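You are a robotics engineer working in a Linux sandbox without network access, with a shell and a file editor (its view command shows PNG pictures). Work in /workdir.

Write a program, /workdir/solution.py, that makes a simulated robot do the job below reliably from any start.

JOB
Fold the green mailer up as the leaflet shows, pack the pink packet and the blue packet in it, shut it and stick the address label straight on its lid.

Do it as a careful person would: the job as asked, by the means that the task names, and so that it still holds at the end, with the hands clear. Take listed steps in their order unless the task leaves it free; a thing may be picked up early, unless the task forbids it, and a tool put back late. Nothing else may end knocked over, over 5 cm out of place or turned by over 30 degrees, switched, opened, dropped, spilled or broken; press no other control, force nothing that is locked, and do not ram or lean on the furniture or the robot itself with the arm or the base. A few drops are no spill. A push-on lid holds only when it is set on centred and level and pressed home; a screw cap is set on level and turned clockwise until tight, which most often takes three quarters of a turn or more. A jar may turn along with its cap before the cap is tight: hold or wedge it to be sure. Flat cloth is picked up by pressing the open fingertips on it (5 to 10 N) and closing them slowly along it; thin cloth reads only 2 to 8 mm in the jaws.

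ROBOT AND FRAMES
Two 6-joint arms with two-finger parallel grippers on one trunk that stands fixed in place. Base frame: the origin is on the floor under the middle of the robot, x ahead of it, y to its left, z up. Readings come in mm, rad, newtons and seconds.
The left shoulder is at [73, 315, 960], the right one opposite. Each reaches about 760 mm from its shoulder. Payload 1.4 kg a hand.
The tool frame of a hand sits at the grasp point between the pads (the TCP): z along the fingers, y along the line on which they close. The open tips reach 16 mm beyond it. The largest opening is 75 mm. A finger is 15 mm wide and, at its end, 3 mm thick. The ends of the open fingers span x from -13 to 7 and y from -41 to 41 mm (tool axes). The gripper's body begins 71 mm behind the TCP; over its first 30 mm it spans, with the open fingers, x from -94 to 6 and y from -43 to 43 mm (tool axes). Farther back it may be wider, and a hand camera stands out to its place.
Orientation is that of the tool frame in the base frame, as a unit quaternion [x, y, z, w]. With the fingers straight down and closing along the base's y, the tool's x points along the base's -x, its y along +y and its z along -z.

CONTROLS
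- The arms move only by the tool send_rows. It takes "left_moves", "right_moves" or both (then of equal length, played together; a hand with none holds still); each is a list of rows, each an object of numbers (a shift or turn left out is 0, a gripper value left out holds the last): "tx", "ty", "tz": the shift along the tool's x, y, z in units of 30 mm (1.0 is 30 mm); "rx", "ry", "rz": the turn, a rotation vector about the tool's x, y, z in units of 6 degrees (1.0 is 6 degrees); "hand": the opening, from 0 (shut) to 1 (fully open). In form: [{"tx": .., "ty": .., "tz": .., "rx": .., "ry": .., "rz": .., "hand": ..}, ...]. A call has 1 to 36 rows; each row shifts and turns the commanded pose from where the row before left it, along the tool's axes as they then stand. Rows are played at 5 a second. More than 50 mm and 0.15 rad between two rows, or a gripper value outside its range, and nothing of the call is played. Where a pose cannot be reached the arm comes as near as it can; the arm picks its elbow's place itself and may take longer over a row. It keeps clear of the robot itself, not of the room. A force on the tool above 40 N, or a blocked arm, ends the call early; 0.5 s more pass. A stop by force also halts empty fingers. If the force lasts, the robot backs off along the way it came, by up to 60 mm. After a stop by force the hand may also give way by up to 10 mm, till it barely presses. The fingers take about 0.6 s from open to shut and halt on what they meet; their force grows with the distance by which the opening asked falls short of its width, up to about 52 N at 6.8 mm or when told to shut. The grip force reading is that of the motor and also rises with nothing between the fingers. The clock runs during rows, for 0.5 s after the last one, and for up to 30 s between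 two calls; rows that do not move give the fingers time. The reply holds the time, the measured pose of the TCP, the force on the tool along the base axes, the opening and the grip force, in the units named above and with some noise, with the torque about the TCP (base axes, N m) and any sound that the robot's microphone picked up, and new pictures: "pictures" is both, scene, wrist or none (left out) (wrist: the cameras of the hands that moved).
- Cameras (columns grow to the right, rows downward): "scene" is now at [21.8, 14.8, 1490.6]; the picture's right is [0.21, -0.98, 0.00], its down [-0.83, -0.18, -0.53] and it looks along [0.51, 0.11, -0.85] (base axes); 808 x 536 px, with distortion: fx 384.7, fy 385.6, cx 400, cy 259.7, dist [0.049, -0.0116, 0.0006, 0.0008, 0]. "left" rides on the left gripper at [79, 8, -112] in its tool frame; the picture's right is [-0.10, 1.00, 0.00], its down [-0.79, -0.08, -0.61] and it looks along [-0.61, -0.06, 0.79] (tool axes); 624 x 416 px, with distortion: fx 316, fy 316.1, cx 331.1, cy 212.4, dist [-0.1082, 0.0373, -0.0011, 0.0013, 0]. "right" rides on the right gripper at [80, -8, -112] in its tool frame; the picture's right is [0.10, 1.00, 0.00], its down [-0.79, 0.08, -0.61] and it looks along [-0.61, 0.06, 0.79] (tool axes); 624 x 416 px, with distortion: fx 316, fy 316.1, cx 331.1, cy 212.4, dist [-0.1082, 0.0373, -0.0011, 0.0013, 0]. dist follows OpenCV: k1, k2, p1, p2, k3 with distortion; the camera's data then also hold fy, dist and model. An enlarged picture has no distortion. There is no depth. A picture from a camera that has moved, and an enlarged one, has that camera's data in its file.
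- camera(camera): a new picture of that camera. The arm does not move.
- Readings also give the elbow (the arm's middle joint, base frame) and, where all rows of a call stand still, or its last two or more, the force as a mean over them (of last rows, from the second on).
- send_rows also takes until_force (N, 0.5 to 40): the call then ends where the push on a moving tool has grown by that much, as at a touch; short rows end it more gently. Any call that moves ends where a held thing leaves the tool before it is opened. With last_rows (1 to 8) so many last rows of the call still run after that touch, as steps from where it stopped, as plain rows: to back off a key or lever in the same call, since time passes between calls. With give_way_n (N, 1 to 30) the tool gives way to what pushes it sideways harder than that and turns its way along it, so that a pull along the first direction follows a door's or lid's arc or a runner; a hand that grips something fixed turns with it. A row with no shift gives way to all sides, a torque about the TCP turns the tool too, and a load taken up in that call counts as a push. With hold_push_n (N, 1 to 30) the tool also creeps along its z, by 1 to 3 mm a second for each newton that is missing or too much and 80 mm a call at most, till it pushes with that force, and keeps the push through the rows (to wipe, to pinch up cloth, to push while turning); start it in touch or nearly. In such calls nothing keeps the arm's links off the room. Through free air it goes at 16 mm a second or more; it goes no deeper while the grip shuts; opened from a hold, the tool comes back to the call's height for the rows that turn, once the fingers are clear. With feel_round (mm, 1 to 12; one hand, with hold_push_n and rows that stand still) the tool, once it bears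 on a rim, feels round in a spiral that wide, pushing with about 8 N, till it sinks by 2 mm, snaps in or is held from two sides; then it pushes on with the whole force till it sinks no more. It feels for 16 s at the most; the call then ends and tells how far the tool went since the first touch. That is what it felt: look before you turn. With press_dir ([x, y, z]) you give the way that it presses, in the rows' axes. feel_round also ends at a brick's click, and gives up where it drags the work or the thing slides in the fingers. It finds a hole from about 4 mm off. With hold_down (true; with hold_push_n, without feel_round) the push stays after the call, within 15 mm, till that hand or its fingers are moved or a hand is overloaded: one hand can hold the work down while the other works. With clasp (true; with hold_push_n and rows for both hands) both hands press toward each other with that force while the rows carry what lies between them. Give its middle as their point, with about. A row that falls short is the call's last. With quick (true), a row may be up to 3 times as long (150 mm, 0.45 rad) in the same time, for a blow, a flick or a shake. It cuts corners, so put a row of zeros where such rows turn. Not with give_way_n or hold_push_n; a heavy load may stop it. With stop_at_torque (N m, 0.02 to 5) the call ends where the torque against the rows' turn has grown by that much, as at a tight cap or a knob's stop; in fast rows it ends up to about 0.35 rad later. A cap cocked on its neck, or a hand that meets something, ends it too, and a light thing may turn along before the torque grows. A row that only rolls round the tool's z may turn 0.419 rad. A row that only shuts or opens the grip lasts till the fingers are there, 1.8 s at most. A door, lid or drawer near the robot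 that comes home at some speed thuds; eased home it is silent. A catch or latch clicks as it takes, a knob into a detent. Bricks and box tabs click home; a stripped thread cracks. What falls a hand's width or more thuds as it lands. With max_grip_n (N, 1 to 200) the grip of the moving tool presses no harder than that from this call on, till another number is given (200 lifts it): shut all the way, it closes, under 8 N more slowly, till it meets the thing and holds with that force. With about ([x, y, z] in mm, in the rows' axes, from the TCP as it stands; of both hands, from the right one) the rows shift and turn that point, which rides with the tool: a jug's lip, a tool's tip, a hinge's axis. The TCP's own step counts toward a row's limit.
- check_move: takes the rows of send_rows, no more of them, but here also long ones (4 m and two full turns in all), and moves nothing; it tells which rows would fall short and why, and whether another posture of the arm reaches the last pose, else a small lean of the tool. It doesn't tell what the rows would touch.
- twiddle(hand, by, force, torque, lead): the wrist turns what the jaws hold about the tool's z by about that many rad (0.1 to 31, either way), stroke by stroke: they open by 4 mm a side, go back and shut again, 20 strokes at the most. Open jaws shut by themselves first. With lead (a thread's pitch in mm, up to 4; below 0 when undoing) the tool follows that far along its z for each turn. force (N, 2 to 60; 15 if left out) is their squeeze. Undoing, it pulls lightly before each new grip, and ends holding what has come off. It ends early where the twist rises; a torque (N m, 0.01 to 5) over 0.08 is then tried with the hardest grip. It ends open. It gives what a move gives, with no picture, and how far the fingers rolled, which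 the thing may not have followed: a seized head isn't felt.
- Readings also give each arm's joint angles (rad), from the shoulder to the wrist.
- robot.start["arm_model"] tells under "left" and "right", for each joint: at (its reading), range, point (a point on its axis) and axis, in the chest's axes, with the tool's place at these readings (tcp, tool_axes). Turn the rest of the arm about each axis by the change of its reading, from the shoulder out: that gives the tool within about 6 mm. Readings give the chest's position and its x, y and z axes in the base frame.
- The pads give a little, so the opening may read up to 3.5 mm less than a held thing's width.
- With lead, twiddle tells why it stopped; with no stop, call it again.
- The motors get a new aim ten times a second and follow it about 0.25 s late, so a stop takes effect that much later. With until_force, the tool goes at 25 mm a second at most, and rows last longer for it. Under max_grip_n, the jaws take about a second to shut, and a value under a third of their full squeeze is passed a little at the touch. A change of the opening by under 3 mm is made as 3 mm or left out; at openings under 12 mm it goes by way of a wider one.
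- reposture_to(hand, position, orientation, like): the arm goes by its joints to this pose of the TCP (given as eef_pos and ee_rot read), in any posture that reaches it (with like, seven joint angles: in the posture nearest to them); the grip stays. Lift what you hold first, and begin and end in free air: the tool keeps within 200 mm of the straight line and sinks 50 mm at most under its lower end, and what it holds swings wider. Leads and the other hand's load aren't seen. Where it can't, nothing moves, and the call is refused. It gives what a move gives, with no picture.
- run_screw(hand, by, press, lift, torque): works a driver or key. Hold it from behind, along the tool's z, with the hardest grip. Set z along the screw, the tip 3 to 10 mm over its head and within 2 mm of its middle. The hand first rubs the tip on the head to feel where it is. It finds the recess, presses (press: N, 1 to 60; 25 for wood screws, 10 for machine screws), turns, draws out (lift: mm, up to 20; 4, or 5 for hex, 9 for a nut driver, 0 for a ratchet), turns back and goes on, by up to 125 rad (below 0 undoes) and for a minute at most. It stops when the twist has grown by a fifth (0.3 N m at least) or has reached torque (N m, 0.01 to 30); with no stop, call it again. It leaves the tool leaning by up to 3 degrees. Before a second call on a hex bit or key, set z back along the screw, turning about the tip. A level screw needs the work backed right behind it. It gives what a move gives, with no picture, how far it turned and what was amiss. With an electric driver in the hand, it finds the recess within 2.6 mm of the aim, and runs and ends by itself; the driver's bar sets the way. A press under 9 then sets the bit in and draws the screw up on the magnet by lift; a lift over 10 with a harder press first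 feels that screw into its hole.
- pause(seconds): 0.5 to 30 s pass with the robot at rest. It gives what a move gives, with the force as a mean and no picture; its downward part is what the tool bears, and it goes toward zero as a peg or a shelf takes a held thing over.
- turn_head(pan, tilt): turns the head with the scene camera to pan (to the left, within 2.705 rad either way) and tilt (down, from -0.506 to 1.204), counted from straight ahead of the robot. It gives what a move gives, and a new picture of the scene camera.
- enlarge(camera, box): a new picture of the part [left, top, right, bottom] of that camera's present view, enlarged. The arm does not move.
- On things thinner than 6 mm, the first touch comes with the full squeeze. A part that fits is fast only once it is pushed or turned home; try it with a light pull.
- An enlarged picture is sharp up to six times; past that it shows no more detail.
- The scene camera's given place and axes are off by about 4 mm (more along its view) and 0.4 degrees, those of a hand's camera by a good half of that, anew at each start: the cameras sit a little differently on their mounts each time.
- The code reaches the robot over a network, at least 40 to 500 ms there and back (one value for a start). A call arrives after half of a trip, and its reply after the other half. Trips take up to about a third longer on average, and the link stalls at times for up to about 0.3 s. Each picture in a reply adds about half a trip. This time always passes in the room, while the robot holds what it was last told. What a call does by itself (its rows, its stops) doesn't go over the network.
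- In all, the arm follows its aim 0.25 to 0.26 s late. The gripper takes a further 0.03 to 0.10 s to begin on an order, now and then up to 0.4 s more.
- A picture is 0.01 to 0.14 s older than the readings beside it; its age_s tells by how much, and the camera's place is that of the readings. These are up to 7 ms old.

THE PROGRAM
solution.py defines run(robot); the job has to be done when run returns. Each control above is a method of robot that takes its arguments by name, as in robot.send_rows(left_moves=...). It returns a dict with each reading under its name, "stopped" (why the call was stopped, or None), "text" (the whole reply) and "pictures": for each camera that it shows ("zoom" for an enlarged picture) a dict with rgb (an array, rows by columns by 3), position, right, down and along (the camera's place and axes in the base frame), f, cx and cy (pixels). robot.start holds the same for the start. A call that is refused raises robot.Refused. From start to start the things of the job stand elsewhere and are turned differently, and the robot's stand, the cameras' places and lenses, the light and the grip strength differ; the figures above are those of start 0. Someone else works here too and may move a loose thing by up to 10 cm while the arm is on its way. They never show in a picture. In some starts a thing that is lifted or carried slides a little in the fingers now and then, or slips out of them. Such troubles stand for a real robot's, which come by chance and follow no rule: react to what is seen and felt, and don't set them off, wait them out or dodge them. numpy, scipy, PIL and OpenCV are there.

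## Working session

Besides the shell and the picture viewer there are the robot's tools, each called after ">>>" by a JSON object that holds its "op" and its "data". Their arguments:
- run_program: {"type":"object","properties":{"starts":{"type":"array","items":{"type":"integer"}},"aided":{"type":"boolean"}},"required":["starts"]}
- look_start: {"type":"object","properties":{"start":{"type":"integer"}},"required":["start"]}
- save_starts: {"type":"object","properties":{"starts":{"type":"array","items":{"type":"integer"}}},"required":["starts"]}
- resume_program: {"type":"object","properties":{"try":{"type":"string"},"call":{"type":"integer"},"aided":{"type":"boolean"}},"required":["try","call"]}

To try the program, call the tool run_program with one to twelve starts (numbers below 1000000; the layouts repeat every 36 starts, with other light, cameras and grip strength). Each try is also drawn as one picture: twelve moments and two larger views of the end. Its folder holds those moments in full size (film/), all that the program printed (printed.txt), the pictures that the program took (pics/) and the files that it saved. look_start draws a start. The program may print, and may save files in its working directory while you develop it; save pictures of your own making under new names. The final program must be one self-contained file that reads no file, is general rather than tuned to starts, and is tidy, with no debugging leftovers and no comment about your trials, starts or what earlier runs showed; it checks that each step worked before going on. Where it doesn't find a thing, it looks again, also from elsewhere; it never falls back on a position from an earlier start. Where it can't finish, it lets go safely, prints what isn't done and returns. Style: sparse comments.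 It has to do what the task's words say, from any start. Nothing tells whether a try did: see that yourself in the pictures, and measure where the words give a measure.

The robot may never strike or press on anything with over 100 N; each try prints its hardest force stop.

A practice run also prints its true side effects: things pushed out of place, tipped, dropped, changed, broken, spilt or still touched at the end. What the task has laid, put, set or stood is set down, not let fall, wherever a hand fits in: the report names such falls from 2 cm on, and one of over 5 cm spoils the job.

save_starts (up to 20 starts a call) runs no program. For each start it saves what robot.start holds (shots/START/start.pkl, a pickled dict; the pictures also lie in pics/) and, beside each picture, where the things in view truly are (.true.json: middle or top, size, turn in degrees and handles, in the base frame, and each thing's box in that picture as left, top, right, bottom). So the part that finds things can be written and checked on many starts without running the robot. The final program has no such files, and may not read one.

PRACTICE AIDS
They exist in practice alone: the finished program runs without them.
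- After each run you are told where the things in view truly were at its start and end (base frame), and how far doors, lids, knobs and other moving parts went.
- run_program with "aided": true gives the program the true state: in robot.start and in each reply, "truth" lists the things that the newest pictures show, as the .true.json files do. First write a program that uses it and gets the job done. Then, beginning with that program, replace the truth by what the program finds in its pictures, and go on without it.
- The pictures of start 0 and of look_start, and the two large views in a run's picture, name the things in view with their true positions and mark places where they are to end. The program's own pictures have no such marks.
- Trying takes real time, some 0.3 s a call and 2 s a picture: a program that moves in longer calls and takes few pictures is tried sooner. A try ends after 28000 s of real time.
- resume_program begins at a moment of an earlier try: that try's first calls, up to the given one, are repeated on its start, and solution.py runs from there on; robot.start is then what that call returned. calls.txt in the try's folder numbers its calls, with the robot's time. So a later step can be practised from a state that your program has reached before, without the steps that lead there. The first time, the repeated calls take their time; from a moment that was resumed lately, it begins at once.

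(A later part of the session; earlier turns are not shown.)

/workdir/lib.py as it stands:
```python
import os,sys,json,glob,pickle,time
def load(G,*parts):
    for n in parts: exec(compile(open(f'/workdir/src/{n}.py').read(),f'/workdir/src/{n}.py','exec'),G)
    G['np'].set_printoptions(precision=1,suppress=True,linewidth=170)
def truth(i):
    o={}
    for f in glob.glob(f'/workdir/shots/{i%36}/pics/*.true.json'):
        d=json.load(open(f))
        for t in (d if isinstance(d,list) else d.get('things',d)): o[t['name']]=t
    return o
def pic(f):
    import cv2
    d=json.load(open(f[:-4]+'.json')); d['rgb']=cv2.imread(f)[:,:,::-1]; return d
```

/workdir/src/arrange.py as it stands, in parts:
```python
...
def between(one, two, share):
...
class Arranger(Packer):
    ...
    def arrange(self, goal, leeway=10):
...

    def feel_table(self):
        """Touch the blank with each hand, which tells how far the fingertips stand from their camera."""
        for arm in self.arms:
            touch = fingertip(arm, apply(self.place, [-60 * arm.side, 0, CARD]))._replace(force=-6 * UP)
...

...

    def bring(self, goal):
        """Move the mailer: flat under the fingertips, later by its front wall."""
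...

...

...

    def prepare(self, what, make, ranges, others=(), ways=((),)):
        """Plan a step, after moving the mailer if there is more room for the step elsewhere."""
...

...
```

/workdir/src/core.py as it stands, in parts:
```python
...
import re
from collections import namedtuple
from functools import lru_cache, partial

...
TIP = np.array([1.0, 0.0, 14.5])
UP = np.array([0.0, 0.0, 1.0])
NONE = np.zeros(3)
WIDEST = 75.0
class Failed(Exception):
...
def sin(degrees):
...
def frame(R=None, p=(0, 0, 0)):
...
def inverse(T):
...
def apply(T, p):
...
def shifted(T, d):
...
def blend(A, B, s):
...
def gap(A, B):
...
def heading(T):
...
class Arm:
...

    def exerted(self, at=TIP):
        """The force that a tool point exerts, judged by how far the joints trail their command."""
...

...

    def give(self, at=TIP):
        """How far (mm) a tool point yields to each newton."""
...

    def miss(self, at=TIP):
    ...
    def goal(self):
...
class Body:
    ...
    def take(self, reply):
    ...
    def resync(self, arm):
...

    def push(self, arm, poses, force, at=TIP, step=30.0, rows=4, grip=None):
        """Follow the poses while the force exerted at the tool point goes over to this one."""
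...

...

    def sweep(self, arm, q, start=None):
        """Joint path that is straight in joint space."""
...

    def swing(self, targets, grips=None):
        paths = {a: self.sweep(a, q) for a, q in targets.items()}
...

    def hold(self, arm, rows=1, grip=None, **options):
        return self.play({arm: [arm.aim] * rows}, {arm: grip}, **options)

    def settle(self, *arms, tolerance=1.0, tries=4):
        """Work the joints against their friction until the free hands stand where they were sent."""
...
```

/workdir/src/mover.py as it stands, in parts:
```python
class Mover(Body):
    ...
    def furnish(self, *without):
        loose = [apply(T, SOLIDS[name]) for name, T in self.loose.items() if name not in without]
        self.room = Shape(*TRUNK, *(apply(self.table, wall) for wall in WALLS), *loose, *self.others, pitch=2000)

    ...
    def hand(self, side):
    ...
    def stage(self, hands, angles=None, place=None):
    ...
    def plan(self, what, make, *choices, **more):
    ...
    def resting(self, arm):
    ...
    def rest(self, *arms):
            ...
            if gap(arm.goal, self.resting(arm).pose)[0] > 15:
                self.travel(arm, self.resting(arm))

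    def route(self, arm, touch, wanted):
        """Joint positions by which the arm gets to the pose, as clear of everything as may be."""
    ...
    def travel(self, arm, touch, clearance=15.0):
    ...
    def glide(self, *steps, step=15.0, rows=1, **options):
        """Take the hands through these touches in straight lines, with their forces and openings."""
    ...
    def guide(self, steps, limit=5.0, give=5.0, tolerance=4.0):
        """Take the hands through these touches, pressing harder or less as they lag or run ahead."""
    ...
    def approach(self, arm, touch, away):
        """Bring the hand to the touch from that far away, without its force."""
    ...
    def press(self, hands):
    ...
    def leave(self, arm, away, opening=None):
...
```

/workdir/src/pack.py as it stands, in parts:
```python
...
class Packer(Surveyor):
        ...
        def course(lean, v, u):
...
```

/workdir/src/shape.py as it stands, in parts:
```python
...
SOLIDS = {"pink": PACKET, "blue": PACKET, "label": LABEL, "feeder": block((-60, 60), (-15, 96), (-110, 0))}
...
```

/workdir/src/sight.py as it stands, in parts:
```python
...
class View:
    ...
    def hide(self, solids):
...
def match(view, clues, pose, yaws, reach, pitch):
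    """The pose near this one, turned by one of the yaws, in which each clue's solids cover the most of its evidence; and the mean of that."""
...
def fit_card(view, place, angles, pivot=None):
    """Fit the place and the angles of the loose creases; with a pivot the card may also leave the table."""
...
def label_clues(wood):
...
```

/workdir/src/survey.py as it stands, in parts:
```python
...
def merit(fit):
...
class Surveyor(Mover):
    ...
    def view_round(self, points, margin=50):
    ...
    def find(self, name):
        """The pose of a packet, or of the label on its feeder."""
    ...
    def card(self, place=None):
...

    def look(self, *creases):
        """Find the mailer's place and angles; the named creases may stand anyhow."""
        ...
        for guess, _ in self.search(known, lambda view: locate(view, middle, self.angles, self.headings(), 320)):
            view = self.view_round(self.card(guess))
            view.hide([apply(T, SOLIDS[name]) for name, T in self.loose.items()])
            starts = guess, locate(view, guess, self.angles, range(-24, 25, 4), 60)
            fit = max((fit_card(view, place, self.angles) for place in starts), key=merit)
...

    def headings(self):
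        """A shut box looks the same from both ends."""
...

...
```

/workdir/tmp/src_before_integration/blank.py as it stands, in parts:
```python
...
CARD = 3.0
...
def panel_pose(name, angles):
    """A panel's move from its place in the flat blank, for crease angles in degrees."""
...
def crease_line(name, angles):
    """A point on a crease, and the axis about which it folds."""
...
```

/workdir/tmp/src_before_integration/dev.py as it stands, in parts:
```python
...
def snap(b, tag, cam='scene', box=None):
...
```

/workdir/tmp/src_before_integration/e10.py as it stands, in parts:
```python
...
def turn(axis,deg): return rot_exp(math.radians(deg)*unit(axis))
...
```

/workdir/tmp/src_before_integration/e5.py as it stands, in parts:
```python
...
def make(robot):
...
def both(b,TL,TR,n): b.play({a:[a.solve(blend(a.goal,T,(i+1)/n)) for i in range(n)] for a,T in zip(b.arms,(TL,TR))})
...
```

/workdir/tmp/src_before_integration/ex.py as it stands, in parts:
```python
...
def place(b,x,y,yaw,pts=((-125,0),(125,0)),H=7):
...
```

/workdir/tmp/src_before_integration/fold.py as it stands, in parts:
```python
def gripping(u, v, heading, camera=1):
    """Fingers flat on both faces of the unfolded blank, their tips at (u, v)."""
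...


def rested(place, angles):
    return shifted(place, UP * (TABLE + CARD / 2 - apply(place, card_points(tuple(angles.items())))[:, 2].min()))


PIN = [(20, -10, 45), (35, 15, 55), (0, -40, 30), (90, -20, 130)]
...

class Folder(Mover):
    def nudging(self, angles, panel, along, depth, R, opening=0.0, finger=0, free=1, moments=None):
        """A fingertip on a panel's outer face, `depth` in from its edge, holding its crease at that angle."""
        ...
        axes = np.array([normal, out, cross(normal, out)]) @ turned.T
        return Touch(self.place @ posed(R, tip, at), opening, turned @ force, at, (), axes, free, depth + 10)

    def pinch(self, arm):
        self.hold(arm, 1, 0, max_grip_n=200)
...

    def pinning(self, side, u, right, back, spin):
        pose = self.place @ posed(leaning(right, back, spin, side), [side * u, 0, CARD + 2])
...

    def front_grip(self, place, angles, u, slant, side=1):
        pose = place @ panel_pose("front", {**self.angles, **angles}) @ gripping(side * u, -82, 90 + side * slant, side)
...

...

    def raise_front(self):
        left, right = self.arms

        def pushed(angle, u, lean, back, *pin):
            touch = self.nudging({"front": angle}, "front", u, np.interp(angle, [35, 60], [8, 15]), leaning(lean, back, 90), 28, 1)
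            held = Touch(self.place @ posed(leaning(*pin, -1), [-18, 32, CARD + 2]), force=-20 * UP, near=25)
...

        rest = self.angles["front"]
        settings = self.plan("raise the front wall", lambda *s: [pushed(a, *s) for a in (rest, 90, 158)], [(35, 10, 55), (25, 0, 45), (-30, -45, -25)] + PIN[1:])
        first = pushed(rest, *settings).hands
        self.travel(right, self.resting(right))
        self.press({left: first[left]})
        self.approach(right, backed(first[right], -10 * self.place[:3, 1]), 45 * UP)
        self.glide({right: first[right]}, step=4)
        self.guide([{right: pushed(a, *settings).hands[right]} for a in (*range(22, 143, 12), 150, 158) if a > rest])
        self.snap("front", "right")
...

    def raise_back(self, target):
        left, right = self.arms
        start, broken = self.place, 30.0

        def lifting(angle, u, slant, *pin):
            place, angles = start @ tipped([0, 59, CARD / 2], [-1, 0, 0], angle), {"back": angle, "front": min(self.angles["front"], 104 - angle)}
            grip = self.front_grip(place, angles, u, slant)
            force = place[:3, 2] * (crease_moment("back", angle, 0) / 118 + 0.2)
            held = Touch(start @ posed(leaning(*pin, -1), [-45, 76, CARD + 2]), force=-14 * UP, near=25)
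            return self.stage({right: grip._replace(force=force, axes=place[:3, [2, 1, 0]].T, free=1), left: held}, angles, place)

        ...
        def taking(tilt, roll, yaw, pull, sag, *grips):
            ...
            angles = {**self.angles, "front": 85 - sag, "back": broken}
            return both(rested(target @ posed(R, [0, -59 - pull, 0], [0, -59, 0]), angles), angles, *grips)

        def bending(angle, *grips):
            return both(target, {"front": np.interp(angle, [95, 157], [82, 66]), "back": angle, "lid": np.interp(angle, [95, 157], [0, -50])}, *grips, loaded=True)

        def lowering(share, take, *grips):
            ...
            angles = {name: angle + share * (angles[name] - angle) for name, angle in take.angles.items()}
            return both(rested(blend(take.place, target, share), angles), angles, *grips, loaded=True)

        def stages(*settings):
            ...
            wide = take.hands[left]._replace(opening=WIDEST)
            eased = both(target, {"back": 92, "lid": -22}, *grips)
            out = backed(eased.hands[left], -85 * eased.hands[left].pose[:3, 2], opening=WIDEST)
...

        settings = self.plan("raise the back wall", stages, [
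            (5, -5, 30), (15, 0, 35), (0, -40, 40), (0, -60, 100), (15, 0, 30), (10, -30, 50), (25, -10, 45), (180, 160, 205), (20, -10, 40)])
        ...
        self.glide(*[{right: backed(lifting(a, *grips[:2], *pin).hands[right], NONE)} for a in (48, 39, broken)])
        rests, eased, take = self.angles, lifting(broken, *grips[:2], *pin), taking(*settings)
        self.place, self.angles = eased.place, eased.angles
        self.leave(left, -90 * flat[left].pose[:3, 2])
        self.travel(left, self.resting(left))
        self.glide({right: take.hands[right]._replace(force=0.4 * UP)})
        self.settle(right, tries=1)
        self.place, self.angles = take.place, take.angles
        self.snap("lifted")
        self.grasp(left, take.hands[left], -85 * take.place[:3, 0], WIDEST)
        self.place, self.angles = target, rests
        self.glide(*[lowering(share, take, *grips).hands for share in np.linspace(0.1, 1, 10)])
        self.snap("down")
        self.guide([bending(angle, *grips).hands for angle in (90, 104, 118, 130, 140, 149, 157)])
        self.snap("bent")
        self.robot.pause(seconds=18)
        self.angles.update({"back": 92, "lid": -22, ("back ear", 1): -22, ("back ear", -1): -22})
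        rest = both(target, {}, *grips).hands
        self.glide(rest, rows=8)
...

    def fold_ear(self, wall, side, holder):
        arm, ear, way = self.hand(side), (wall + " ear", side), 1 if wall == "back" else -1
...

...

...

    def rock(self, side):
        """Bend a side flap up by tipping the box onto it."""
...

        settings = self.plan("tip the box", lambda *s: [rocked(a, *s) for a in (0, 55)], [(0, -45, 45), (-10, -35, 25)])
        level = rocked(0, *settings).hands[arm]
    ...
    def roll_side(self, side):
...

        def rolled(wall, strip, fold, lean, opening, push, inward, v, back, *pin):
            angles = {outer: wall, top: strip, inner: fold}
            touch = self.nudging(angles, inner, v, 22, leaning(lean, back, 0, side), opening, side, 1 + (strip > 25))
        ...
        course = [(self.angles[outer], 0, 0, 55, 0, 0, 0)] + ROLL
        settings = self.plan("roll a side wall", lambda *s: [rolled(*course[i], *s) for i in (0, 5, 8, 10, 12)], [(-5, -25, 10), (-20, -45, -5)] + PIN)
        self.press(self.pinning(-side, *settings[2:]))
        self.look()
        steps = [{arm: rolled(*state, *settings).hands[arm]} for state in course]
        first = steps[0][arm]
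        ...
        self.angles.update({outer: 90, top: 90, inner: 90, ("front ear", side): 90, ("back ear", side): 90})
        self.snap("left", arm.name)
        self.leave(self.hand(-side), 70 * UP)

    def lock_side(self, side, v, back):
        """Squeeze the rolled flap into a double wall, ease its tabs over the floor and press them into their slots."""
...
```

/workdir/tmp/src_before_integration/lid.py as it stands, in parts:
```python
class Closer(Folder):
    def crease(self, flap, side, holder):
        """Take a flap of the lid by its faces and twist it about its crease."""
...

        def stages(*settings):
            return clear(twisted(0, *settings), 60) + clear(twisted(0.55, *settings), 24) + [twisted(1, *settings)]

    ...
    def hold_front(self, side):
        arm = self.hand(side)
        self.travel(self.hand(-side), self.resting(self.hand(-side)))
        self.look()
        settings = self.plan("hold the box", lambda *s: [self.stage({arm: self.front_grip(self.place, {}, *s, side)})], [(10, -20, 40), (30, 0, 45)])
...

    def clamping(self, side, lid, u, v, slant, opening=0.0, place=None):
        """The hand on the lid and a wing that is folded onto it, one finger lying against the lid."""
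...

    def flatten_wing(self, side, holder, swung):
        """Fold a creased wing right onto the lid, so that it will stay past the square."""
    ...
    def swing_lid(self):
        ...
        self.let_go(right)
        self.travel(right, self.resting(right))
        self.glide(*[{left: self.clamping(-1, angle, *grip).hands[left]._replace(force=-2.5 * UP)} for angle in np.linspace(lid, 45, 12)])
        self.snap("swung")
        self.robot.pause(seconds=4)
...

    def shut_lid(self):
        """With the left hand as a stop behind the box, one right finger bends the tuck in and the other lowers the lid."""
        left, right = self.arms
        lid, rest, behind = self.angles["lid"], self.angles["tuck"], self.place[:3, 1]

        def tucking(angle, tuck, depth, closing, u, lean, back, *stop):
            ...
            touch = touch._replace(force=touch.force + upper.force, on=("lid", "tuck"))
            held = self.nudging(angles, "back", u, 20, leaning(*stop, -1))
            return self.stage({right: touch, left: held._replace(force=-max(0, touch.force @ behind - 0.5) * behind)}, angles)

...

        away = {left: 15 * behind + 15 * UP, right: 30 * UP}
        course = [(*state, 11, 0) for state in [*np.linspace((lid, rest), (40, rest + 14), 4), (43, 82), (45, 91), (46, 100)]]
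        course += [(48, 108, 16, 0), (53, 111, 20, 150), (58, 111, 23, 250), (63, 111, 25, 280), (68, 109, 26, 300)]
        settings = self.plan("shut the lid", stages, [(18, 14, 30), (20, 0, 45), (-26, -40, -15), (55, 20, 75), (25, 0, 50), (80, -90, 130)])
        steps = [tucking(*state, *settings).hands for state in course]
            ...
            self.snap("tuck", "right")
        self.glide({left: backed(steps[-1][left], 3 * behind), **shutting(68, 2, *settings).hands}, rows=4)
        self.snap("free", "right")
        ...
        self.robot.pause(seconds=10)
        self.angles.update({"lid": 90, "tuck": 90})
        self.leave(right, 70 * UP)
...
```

View /workdir/start0/pics/000_scene.png

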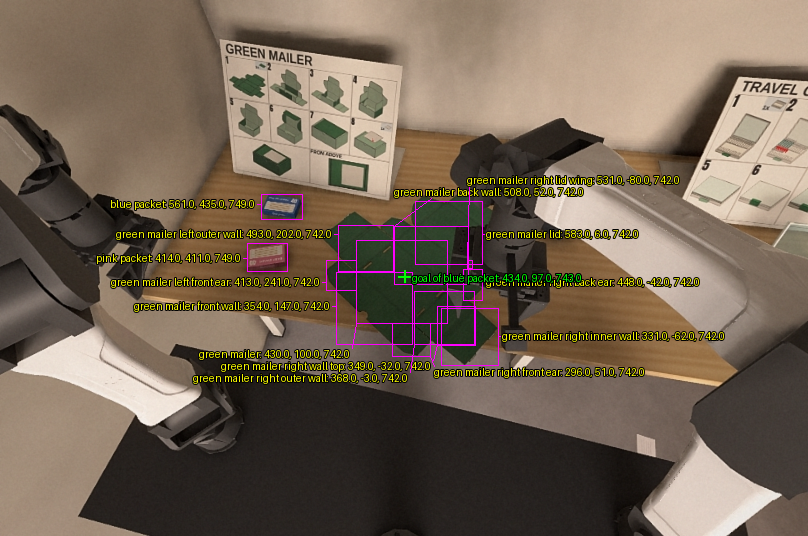

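```bash
cd /workdir; python3 - <<'EOF'
import re
def sub(f,a,b,n=1):
    s=open(f).read(); assert a in s,(f,a); open(f,'w').write(s.replace(a,b) if n==0 else s.replace(a,b,n))
def cut(f,a,b,new=''):
    s=open(f).read(); i=s.index(a); j=s.index(b,i) if b else len(s); open(f,'w').write(s[:i]+new+s[j:])
open('ed.py','w').write('''def sub(f,a,b,n=1):
    f='/workdir/src/'+f+'.py'; s=open(f).read(); assert a in s,(f,a); open(f,'w').write(s.replace(a,b) if n==0 else s.replace(a,b,n))
def cut(f,a,b,new=''):
    f='/workdir/src/'+f+'.py'; s=open(f).read(); i=s.index(a); j=s.index(b,i) if b else len(s); open(f,'w').write(s[:i]+new+s[j:])
''')
from ed import *
# core: unused helpers
cut('core','    def exerted(','    def give(')
cut('core','    def push(self','    def sweep(')
cut('core','    def swing(self','    def hold(')
# survey: glance
sub('survey','''    def headings(self):''','''    def glance(self):
        """Check the mailer's place while the hands are at it."""
        fit = fit_card(self.card_view(self.place), self.place, self.angles)
        self.noted("glance", self.seen, fit)
        if fit.missed > fit.agreed or gap(fit.place, self.place)[0] > 25:
            raise Failed("the mailer was moved")
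        if merit(fit) > 40:
            self.place = fit.place

    def headings(self):''')
sub('survey','''            view = self.view_round(self.card(guess))
            view.hide([apply(T, SOLIDS[name]) for name, T in self.loose.items()])
''','''            view = self.card_view(guess)
''')
sub('survey','''    def look(self, *creases):''','''    def card_view(self, place):
        view = self.view_round(self.card(place))
        view.hide([apply(T, SOLIDS[name]) for name, T in self.loose.items()])
        self.seen = view
        return view

    def look(self, *creases):''')
# arrange: slide
cut('arrange','    def bring(self','    def prepare(','''    def slid(self, goal, side, *grip):
        places = [between(self.place, goal, share) for share in (0, 0.5, 1)]
        return [self.stage({self.hand(side): self.front_grip(place, {}, *grip, side)}, place=place) for place in places]

    def slide(self, goal, side, *grip):
        arm, (first, *later) = self.hand(side), self.slid(goal, side, *grip)
        self.grasp(arm, first.hands[arm], 60 * UP, 30)
        self.glide(*[stage.hands for stage in later])
        self.settle(arm)
        self.place = goal

    def bring(self, goal):
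        """Move the mailer: flat under the fingertips, later by its front wall."""
        if self.angles["front"] < 60:
            return self.arrange(goal, 1)
        side, *grip = self.plan("move the box", partial(self.slid, goal), [(0, -40, 40), (0, -25, 40)], ways=[(1,), (-1,)])
        self.slide(goal, side, *grip)
        self.leave(self.hand(side), 65 * UP, 24)
        self.rest()
        self.look()

''')
sub('arrange','''    def feel_table(self):
        """Touch the blank with each hand, which tells how far the fingertips stand from their camera."""
''','''    def lay_out(self):
        """Turn the blank to face the robot and touch it with each hand, which tells how far the fingertips stand from their camera."""
        self.arrange(self.spot(20, 0, 5))
''')
# fold
cut('fold','def gripping(','def rested(')
sub('fold','class Folder(Mover)','class Folder(Arranger)')
cut('fold','    def pinch(','    def pinning(')
cut('fold','    def front_grip(','    def raise_front(','''    def lift_front(self):
        """With one fingertip pressed on the base and the other against the front wall's edge, tip the hand till the crease gives."""
        def spanning(tilt, finger, v, height, push, side, u, lean):
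            at = TIP + [0, side * finger * 36.5, 0]
            pose = self.place @ posed(turn([-1, 0, 0], tilt) @ leaning(lean, 0, 90, side), [side * u, v, height + 5 * abs(sin(lean))], at)
            return {self.hand(side): Touch(pose, 72, -push * UP, at, ("base", "front"))}

        way = self.prepare("lift the front wall", lambda *s: [self.stage(spanning(tilt, -1, -46, 3, 24, *s)) for tilt in (-6, 32)],
                           [(45, 28, 65), (0, -10, 30)], ways=[(1,), (-1,)])
        arm = self.hand(way[0])
        self.approach(arm, spanning(-6, 1, -131, 4, 0, *way)[arm], 40 * UP)
        self.glide(spanning(-6, 1, -130, 0, 0.5, *way), spanning(-6, 1, -118, 0.5, 0, *way), step=2)
        self.settle(arm, tries=1)
        self.snap("nudged", arm.name)
        level = spanning(-2.5, -1, -45, 3, 24, *way)[arm]
        self.glide({arm: backed(level, NONE)}, {arm: level._replace(at=0.83 * level.at + 0.17 * TIP)}, rows=4)
        self.hold(arm, 3, 0, max_grip_n=14)
        self.snap("shut", arm.name)
        if arm.opening < 55:
            raise Failed("the finger missed the front wall's edge")
        self.glide(*[{arm: spanning(tilt, -1, -45, 3, 24, *way)[arm]._replace(opening=0)} for tilt in range(2, 33, 3)])
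        self.snap("tipped", arm.name)
        self.hold(arm, 2, 1)
        self.glide(spanning(24, -1, -45, 6, 0, *way), spanning(10, -1, -52, 55, 0, *way), rows=3, max_grip_n=200)
        self.angles["front"] = 10

''')
sub('fold','''        settings = self.plan("raise the front wall", lambda *s: [pushed(a, *s) for a in (rest, 90, 158)], [(35, 10, 55), (25, 0, 45), (-30, -45, -25)] + PIN[1:])
''','''        settings = self.prepare("raise the front wall", lambda *s: [pushed(a, *s) for a in (rest, 90, 158)],
                                [(35, 20, 55), (25, 0, 45), (-30, -45, -25)] + PIN[1:])
''')
sub('fold','''        self.travel(right, self.resting(right))
        self.press({left: first[left]})
''','''        self.press({left: first[left]})
        self.glance()
        first = pushed(rest, *settings).hands
''')
sub('fold','np.interp(angle, [35, 60], [8, 15])','np.interp(angle, [4, 11, 35, 60], [1, 8, 8, 15])')
sub('fold','''    def raise_back(self, target):
        left, right = self.arms
        start, broken = self.place, 30.0
''','''    def raise_back(self):
        """Break the back crease by lifting the base, take the lid while it hangs in the air, and pull the back wall over by it."""
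        left, right = self.arms
        broken = 30.0
''')
sub('fold','place, angles = start @ tipped','place, angles = self.place @ tipped')
sub('fold','Touch(start @ posed','Touch(self.place @ posed')
sub('fold','rested(target @ posed','rested(self.place @ posed')
sub('fold','return both(target, {"front": np','return both(self.place, {"front": np')
sub('fold','blend(take.place, target, share)','blend(take.place, self.place, share)')
sub('fold','eased = both(target, {"back": 92','eased = both(self.place, {"back": 92')
sub('fold','settings = self.plan("raise the back wall"','settings = self.prepare("raise the back wall"')
sub('fold','''        rests, eased, take = self.angles, lifting''','''        target, rests, eased, take = self.place, self.angles, lifting''')
cut('fold','''        self.place, self.angles = eased.place, eased.angles''','''        self.glide(*[lowering''','''        try:
            self.place, self.angles = eased.place, eased.angles
            self.leave(left, -90 * flat[left].pose[:3, 2])
            self.rest(left)
            self.glide({right: take.hands[right]._replace(force=0.4 * UP)})
            self.settle(right, tries=1)
            self.place, self.angles = take.place, take.angles
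            self.snap("lifted")
            self.grasp(left, take.hands[left], -85 * take.place[:3, 0], WIDEST)
        except Failed:
            self.withdraw(left)
            self.glide({right: backed(flat[right], NONE)}, step=8)
            raise
        finally:
            self.place, self.angles = target, rests
''')
cut('fold','    def fold_ear(','    def rock(','''    def fold_ear(self, wall, side):
        arm, ear, way = self.hand(side), (wall + " ear", side), 1 if wall == "back" else -1
        start = self.angles[ear]

        def touch(angle, right, back, spin, swing):
            R = turn(UP, -side * way * swing * (1 - angle / 145)) @ leaning(right, back, spin, side)
            push = self.nudging({ear: angle, wall: upright(angle)}, ear, way * 81, 17, R)
            return push._replace(force=0.85 * push.force - UP * np.interp(angle, [60, 110], [0, 1.2]))

        def upright(angle):
            return np.interp(angle, [0, 60], [self.angles[wall], 90])

        def stages(*settings):
            first, holder = touch(start, *settings[:4]), self.pinning(-side, *settings[4:])
            return [self.stage({arm: backed(first, 30 * first.axes[1] - 10 * first.axes[0]), **holder})] + [
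                self.stage({arm: touch(a, *settings[:4]), **holder}, {ear: a, wall: upright(a)}) for a in (start, 40, 90, 145)]

        leans = [(45, 25, 72), (-10, -35, 35), (-40, -100, 130), (0, -30, 30)]
        others = [(*lean, *(liked for liked, _, _ in PIN)) for lean in ((50, 0, -80, 0), (65, 0, 20, 0))]
        lean, pin = np.split(np.array(self.prepare("fold an ear", stages, leans + PIN, others)), 2)
        self.press(self.pinning(-side, *pin))
        self.glance()
        first = touch(start, *lean)
        self.approach(arm, backed(first, -10 * first.axes[0]), 30 * first.axes[1])
        self.guide([{arm: touch(angle, *lean)} for angle in np.linspace(start, 145, 11)[1:]], limit=3)
        self.robot.pause(seconds=6)
        self.snap("ear", arm.name)
        self.angles[ear] = 82
        last = touch(62, *lean)
        self.glide(*[{arm: touch(angle, *lean)} for angle in (125, 105, 85)], {arm: backed(last, NONE)},
                   {arm: backed(last, -30 * last.pose[:3, 2])})
        self.rest(arm)
        self.leave(self.hand(-side), 70 * UP)

''')
sub('fold','settings = self.plan("tip the box"','settings = self.prepare("tip the box"')
sub('fold','''        self.travel(self.hand(-side), self.resting(self.hand(-side)))
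''','')
sub('fold','''        self.travel(arm, self.resting(arm))

        def rolled''','''
        def rolled''')
sub('fold','''        settings = self.plan("roll a side wall", lambda *s: [rolled(*course[i], *s) for i in (0, 5, 8, 10, 12)], [(-5, -25, 10), (-20, -45, -5)] + PIN)
        self.press(self.pinning(-side, *settings[2:]))
        self.look()
''','''        settings = self.prepare("roll a side wall", lambda *s: [rolled(*course[i], *s) for i in (0, 5, 8, 10, 12)],
                                [(-5, -25, 10), (-20, -45, -5)] + PIN)
        self.press(self.pinning(-side, *settings[2:]))
        self.glance()
''')
sub('fold','''        self.snap("left", arm.name)
''','''        if self.locked(-side):
            self.angles.update(front=90, back=90)
        self.rest(arm)
''')
sub('fold','''    def lock_side(self''','''    def locked(self, side):
        return self.angles["inner", side] == 90

    def lock_side(self''')
# lid
cut('lid','    def crease(','    def clamping(','''    def present(self, what, side, make, ranges):
        """Plan a step along with the place of the box, and bring the box there with the hand that is to hold it."""
        def holder(*grip):
            return {self.hand(side): self.front_grip(self.place, {}, *grip, side)._replace(force=-6 * UP)}

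        def stages(*settings):
            first, self.place = self.stage(holder(*settings[3:5])), self.spot(*settings[:3])
            later, self.place = make(holder(*settings[3:5]), *settings[5:]), first.place
            return [first, *later]

        settings = self.plan(what, stages, [*SPOT[:2], (15 * side, -45, 45), (10, -20, 40), (30, 0, 45), *ranges])
        self.slide(self.spot(*settings[:3]), side, *settings[3:5])
        self.glide(holder(*settings[3:5]), rows=3)
        self.glance()
        return settings[5:]

    def crease(self, flap, side):
        """Take a flap of the lid by its faces and twist it about its crease."""
        arm = self.hand(side)

        def twisted(angle, u, v, slant, ahead):
            angles = {**self.angles, flap: angle}
            pose = panel_pose(flap, angles) @ gripping(side * u, v, 90 + side * (90 + slant), -side)
            return Touch(self.place @ tipped(pose[:3, 3], crease_line(flap, angles)[1], max(0, ahead - angle)) @ pose, on=(flap,))

        def stages(holder, *grip):
            states = [(start, 60, 45), (start, 60, 0), (102, 0, 0), (56, 24, 0), (56, 24, 45)]
            touches = [twisted(angle, *grip) for angle, _, _ in states]
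            return [self.stage({arm: backed(t, -away * t.pose[:3, 2], opening=opening), **holder}, {flap: angle})
                    for t, (angle, opening, away) in zip(touches, states)]

        start = self.angles[flap]
        spot = [(30, 0, 48), (268, 260, 276), (60, 5, 90)] if flap == "tuck" else [(103, 97, 108), (190, 170, 200), (30, -10, 70)]
        grip = self.present("crease a flap of the lid", -side, stages, spot + [(0, 0, 35)])
        flat = twisted(start, *grip)
        self.grasp(arm, flat, -45 * flat.pose[:3, 2], 60)
        self.glide(*[{arm: twisted(angle, *grip)} for angle in np.linspace(start, 102, 11)])
        self.snap("twisted")
        self.robot.pause(seconds=3)
        self.glide(*[{arm: twisted(angle, *grip)} for angle in (87, 71, 56)])
        self.angles[flap] = 55
        self.leave(arm, -45 * arm.goal[:3, 2], 24)
        self.rest(arm)
        self.leave(self.hand(-side), 65 * UP, 24)

''')
cut('lid','    def flatten_wing(','    def shut_lid(','''    def flatten_wing(self, side):
        """Fold a creased wing right onto the lid, so that it will stay past the square. The left hand also bends the lid forward."""
        arm, other, lid = self.hand(side), self.hand(-side), self.angles["lid"]

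        def pushing(away, force, *grip):
            outward = side * self.place[:3, 0]
            return {arm: backed(self.clamping(side, lid, *grip).hands[arm], away * outward, opening=64, force=-force * outward)}

        def stages(holder, *grip):
            pushes = [self.clamping(side, lid, *grip)._replace(hands={**pushing(away, 0, *grip), **holder}) for away in (68, 0)]
            return [*pushes, self.clamping(side, lid if side > 0 else 45, *grip)]

        grip = self.present("flatten a wing", -side, stages, [(44, 38, 48), (190, 176, 200), (0, -30, 30)])
        self.travel(arm, pushing(68, 0, *grip)[arm])
        self.glide(*[pushing(*state, *grip) for state in ((54, 0), (27, 3.5), (0, 2.5))], step=7)
        self.snap("pushed")
        self.hold(arm, 1, 0)
        self.glide(self.clamping(side, lid, *grip).hands, rows=2)
        if not 4 < arm.opening < 12:
            raise Failed("a wing did not fold")
        self.angles["wing", side] = 100
        self.leave(other, 65 * UP, 24)
        self.rest(other)
        if side < 0:
            self.swing_lid(grip)
        self.glide(*[stage.hands for stage in self.unclamping(side, self.angles["lid"], grip)], rows=8)

    def swing_lid(self, grip):
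        left, angles = self.left, np.linspace(self.angles["lid"], 45, 12)
        self.glide(*[{left: self.clamping(-1, angle, *grip).hands[left]._replace(force=-2.5 * UP)} for angle in angles])
        self.snap("swung")
        self.robot.pause(seconds=4)
        spot = self.plan("let the lid go", lambda *s: self.unclamping(-1, 16, grip, self.spot(*s)), [*SPOT[:2], (28, 0, 45)])
        self.glide(*[self.clamping(-1, angle, *grip).hands for angle in (36, 26, 16)])
        self.place, self.angles["lid"] = self.spot(*spot), 16
        self.glide(self.clamping(-1, 16, *grip).hands, rows=8)

''')
sub('lid','''        lid, rest, behind = self.angles["lid"], self.angles["tuck"], self.place[:3, 1]
''','''        lid, rest = self.angles["lid"], self.angles["tuck"]
''')
sub('lid','''            held = self.nudging(angles, "back", u, 20, leaning(*stop, -1))
''','''            held, behind = self.nudging(angles, "back", u, 20, leaning(*stop, -1)), self.place[:3, 1]
''')
sub('lid','''        def stages(*settings):
            first, *later''','''        def away(arm):
            return 15 * (self.place[:3, 1] + UP) if arm is left else 30 * UP

        def stages(*settings):
            first, *later''')
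sub('lid','''        away = {left: 15 * behind + 15 * UP, right: 30 * UP}
''','')
s=open('src/lid.py').read(); s=re.sub(r'away\[(\w+)\]',r'away(\1)',s); open('src/lid.py','w').write(s)
sub('lid','settings = self.plan("shut the lid"','settings = self.prepare("shut the lid"')
sub('lid','3 * behind), **shutting','3 * self.place[:3, 1]), **shutting')
EOF
cat > src/label.py <<'EOF'
LABEL_SPOT = np.array([18.0, 1.5, 64.0])


def label_grip(label, dip, slant, camera, droop=0.0):
    """Fingers on the label's near corner, bending it up by `dip`; the rest of it slopes by `droop`."""
    near = tipped([0, 46, 0], [-1, 0, 0], droop) @ tipped([0, -15, 0], [-1, 0, 0], dip - droop)
    return Touch(label @ near @ shifted(gripping(-33 * camera, -32, 90 - camera * slant, camera), -CARD / 2 * UP))


class Labeller(Closer):
    label_taken = label_laid = label_rubbed = False

    def rubbing(self, u, v, *lean):
        return Touch(self.place @ posed(leaning(*lean, -1), LABEL_SPOT + [u, v, 2]), force=-7 * UP, near=25)

    def stick_label(self):
        left, right = self.arms
        label = self.find("label")

        def stages(camera, slant, take, lay, *pin):
            taken, held = label_grip(label, take, slant, camera), {left: self.rubbing(0, 5, *pin)}
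            laid = label_grip(self.place @ frame(None, LABEL_SPOT), lay, slant, camera)._replace(on=("lid", "tuck", "front"))
            return [*(self.stage({right: backed(taken, d, opening=18 + take)}) for d in (NONE, -25 * label[:3, 1], 60 * UP)),
                    *(self.stage({right: backed(laid, d, opening=12), **held}) for d in (NONE, -35 * self.place[:3, 1])),
                    self.stage({right: backed(laid, 60 * UP)})]

        camera, slant, take, lay, *pin = self.prepare("stick the label on", stages, [(30, -30, 55), (8, 6, 50), (24, 23, 50)] + PIN[1:],
                                                      ways=[(-1,), (1,)])
        grip = partial(label_grip, slant=slant, camera=camera)
        taken, spot = grip(label, take), self.place @ frame(None, LABEL_SPOT)
        self.approach(right, backed(taken, NONE, opening=14 + take), -25 * label[:3, 1])
        self.snap("around", "right")
        self.glide({right: taken}, rows=6, max_grip_n=200)
        self.snap("pinched", "right")
        rolled = carried(taken, label @ tipped([-camera * 17, 0, 0], [0, camera, 0], 16) @ inverse(label))
        self.glide({right: rolled}, rows=4)
        self.glide({right: backed(rolled, 55 * UP + 10 * camera * label[:3, 0])}, step=6)
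        self.snap("peeled", "right")
        if right.miss()[2] > 7:
            self.glide({right: taken})
            raise Failed("the label does not come off the feeder")
        self.glide({right: grip(shifted(label, 70 * UP), take, droop=take)})
        self.travel(right, grip(shifted(spot, 70 * UP), lay, droop=lay))
        if self.label_at(label) is not None:
            raise Failed("the label stayed on the feeder")
        self.label_taken = True
        self.glide({right: grip(shifted(spot, 45 * UP), lay, droop=lay)})
        self.settle(right)
        self.snap("over")
        self.glide({right: grip(shifted(spot, 15 * UP), lay, droop=lay)}, step=4)
        self.glide(*[{right: grip(spot, lay, droop=droop)} for droop in np.linspace(lay, 1, 7)], step=3)
        self.settle(right)
        self.snap("laid")
        self.press({left: self.rubbing(0, 5, *pin)})
        self.label_laid = True
        self.leave(right, -35 * self.place[:3, 1] + 15 * UP, 12)
        self.rest(right)
        self.leave(left, 30 * UP)

    def label_at(self, guess):
        view, clues = self.view_round(guess[None, :3, 3], 100), label_clues(self.wood)[:1]
        pose, score = match(view, clues, guess, np.arange(-20, 20, 0.5), 24, 1.5)
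        self.noted("find", "label at", view, pose, score)
        return pose if score > 0.5 else None

    def rub_label(self):
        spot = self.place @ frame(None, LABEL_SPOT)
        label = self.label_at(spot)
        if label is None:
            raise Failed("the label is not on the lid")
        off = inverse(spot) @ label
        dabs = apply(off, [(u, v, 0) for u in (-33, 0, 33) for v in (-31, 0, 31)])[:, :2]
        lean = self.prepare("rub the label down", lambda *s: [self.stage({self.left: self.rubbing(*dab, *s)}) for dab in dabs[::2]], PIN[1:])
        touches = [self.rubbing(*dab, *lean) for dab in dabs]
        self.travel(self.left, backed(touches[0], 30 * UP))
        self.glide(*[{self.left: t} for dab in touches for t in (backed(dab, 10 * UP), backed(dab, NONE), dab, dab, backed(dab, 10 * UP))], rows=2)
        self.label_rubbed = True
        if abs(heading(off)) > 5:
            print(f"The label is {abs(heading(off)):.0f} degrees askew.")
EOF
cat > src/main.py <<'EOF'
SIDES = {1: "right", -1: "left"}


class Worker(Labeller):
    def remaining(self):
        """The steps still to be done, each with its name and the creases that it works on."""
        angles = self.angles
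        if not self.sightings:
            yield "find the things", self.calibrate, []
        if len(self.contacts) < 2:
            yield "lay the blank out", self.lay_out, []
        if angles["front"] < 5:
            yield "lift the front wall", self.lift_front, ["front"]
        for wall, action in (("front", self.raise_front), ("back", self.raise_back)):
            if angles[wall] < 70:
                yield f"raise the {wall} wall", action, [wall, (wall + " ear", 1), (wall + " ear", -1)]
        for side in (-1, 1):
            for wall in ("back", "front"):
                if angles[wall + " ear", side] < 65 and angles["outer", side] < 15:
                    yield f"fold the {SIDES[side]} {wall} ear", partial(self.fold_ear, wall, side), [(wall + " ear", side)]
        for side in (1, -1):
            if angles["outer", side] < 12:
                yield f"bend the {SIDES[side]} side up", partial(self.rock, side), [("outer", side)]
            if not self.locked(side):
                yield f"lock the {SIDES[side]} side", partial(self.roll_side, side), [(part, side) for part in ("outer", "top", "inner")]
        for colour in PACKETS:
            if colour not in self.packed:
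                yield f"pack the {colour} packet", partial(self.pack, colour), []
        if angles["lid"] < 85:
            for side in (1, -1):
                wing = "wing", side
                if side < 0 and angles["tuck"] < 40:
                    yield "crease the tuck flap", partial(self.crease, "tuck", side), ["tuck"]
                if angles[wing] < 40:
                    yield f"crease the {SIDES[side]} wing", partial(self.crease, wing, side), [wing]
                if angles[wing] < 80 or (side < 0 and angles["lid"] < 3):
                    yield f"fold the {SIDES[side]} wing in", partial(self.flatten_wing, side), ["lid", wing]
            yield "shut the lid", self.shut_lid, ["lid"]
        if not self.label_laid:
            yield "stick the label on", self.stick_label, []
        if not self.label_rubbed:
            yield "rub the label down", self.rub_label, []

    def work(self):
        tries = Counter()
        while step := next(self.remaining(), None):
            name, action, creases = step
            tries[name] += 1
            if tries[name] > 5:
                raise Failed(f"five tries to {name} have failed")
            self.noted("step", name)
            try:
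                action()
                self.rest()
            except (Failed, self.robot.Refused) as failure:
                print(f"Could not {name}: {failure}.")
                self.noted("failed", failure)
                self.withdraw(*self.arms)
            self.look(*[crease for crease in creases if self.angles[crease] != 90])


def run(robot):
    worker = Worker(robot)
    try:
        worker.work()
    except (Failed, robot.Refused) as failure:
        worker.withdraw(*worker.arms)
        print(f"Stopped, as {failure}. Not done: {', '.join(name for name, _, _ in worker.remaining())}.")
EOF
python3 - <<'EOF'
import sys; sys.path.insert(0,'/workdir')
from ed import *
s=open('/workdir/src/mover.py').read()
s+='''
    def withdraw(self, *arms):
        """Let go, draw the fingers out and go to rest, as far as each of these can be done."""
        busy = [arm for arm in arms if gap(arm.goal, self.resting(arm).pose)[0] > 15]
        for arm in busy:
            with suppress(Failed, self.robot.Refused):
                self.resync(arm)
                gripped = arm.opening > arm.grip * WIDEST + 1 or arm.pose[2, 2] > -0.5
                self.leave(arm, -45 * arm.pose[:3, 2], min(WIDEST, arm.opening + 22 * gripped))
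        for arm in busy:
            with suppress(Failed, self.robot.Refused):
                self.rest(arm)
'''
open('/workdir/src/mover.py','w').write(s)
sub('core','from collections import namedtuple\n','from collections import Counter, namedtuple\nfrom contextlib import suppress\n')
sub('mover','for name, T in self.loose.items() if name not in without]','for name, T in self.loose.items() if name not in ("label", *without)]')
sub('lid','self.angles.update({"lid": 90, "tuck": 90})','self.angles.update({"lid": 90.5, "tuck": 90.5, ("wing", 1): 91, ("wing", -1): 91})')
EOF
python3 -c "
import json,glob
print(json.dumps(json.load(open(glob.glob('/workdir/shots/25/pics/*scene*.true.json')[0])))[:2500])"; grep -n "pickle\|tables" tmp/t8.py
```

```text
{"time_s": 0.0, "things": [{"name": "green mailer", "centre": [390.0, -9.0, 742.0], "size": [176.0, 118.0, 3.0], "yaw": -90.0, "tilt": 0, "foot_top_z": [740.0, 743.0], "box": [354, 268, 437, 320]}, {"name": "pink packet", "centre": [367.0, 291.0, 749.0], "size": [82.0, 50.0, 18.0], "yaw": -114.0, "tilt": 0, "foot_top_z": [740.0, 758.0], "box": [231, 294, 279, 326]}, {"name": "green mailer inside", "top": [394.0, -9.0, 743.0], "size": [132.0, 91.0], "yaw": -90.0}, {"name": "blue packet", "centre": [596.0, 221.0, 749.0], "size": [82.0, 50.0, 18.0], "yaw": 99.0, "tilt": 0, "foot_top_z": [740.0, 758.0], "box": [304, 223, 312, 230]}, {"name": "address label", "centre": [543.0, -362.0, 815.0], "size": [100.0, 92.0, 0.0], "yaw": -86.0, "tilt": 0, "foot_top_z": [814.0, 816.0], "box": [519, 195, 575, 230]}, {"name": "green mailer right front ear", "centre": [301.0, -120.0, 742.0], "handles": [[305.0, -141.0, 742.0]], "moves": "turns", "axis": [-1.0, 0.0, 0.0], "pivot": [299.0, -94.0, 742.0], "now": -0.0, "shut_open": [90.0, 0.0], "box":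 [435, 315, 464, 343]}, {"name": "green mailer right outer wall", "centre": [390.0, -129.0, 742.0], "moves": "turns", "axis": [-1.0, 0.0, 0.0], "pivot": [390.0, -97.0, 742.0], "now": 0.0, "shut_open": [90.0, 0.0], "box": [431, 265, 467, 316]}, {"name": "green mailer right wall top", "centre": [390.0, -163.0, 742.0], "moves": "turns", "axis": [-1.0, 0.0, 0.0], "pivot": [390.0, -160.0, 742.0], "now": -0.0, "shut_open": [90.0, 0.0], "box": [459, 267, 468, 313]}, {"name": "green mailer right inner wall", "centre": [390.0, -198.0, 742.0], "handles": [[390.0, -221.0, 742.0]], "moves": "turns", "axis": [-1.0, 0.0, 0.0], "pivot": [390.0, -167.0, 742.0], "now": -0.0, "shut_open": [90.0, 0.0], "box": [462, 267, 497, 313]}, {"name": "green mailer front wall", "centre": [300.0, -9.0, 742.0], "moves": "turns", "axis": [0.0, 1.0, 0.0], "pivot": [331.0, -9.0, 742.0], "now": -0.0, "shut_open": [90.0, 0.0], "box": [355, 315, 439, 349]}, {"name": "green mailer left front ear", "centre": [301.0, 102.0, 742.0], "handles": [[305.0, 123.0, 742.0]], "moves": "turns", "axis": [1.0, 0.0, 0.0], "pivot": [299.0, 76.0, 742.0], "now": 0.0, "shut_open": [90.0, 0.0], "box": [329, 321, 356, 348]}, {"name": "green mailer right back ear", "centre": [479.0, -120.0, 742.0], "handles": [[475.0, -140.0, 742.0]], "moves": "turns", "axis": [-1.0, 0.0, 0.0], "pivot": [481.0, -93.0, 742.0], "now": -0.0, "shut_open": [90.0, 0.0], "box": [427, 246, 453, 267]}, {"name": "green 
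7:    s=pickle.load(open(f'/workdir/shots/{i}/start.pkl','rb')); v=View(s['pictures']['scene'],np.eye(4)); T=find_table(v,wood_colour(v))
17:pickle.dump(TB,open('/workdir/tmp/tables.pkl','wb'))
```

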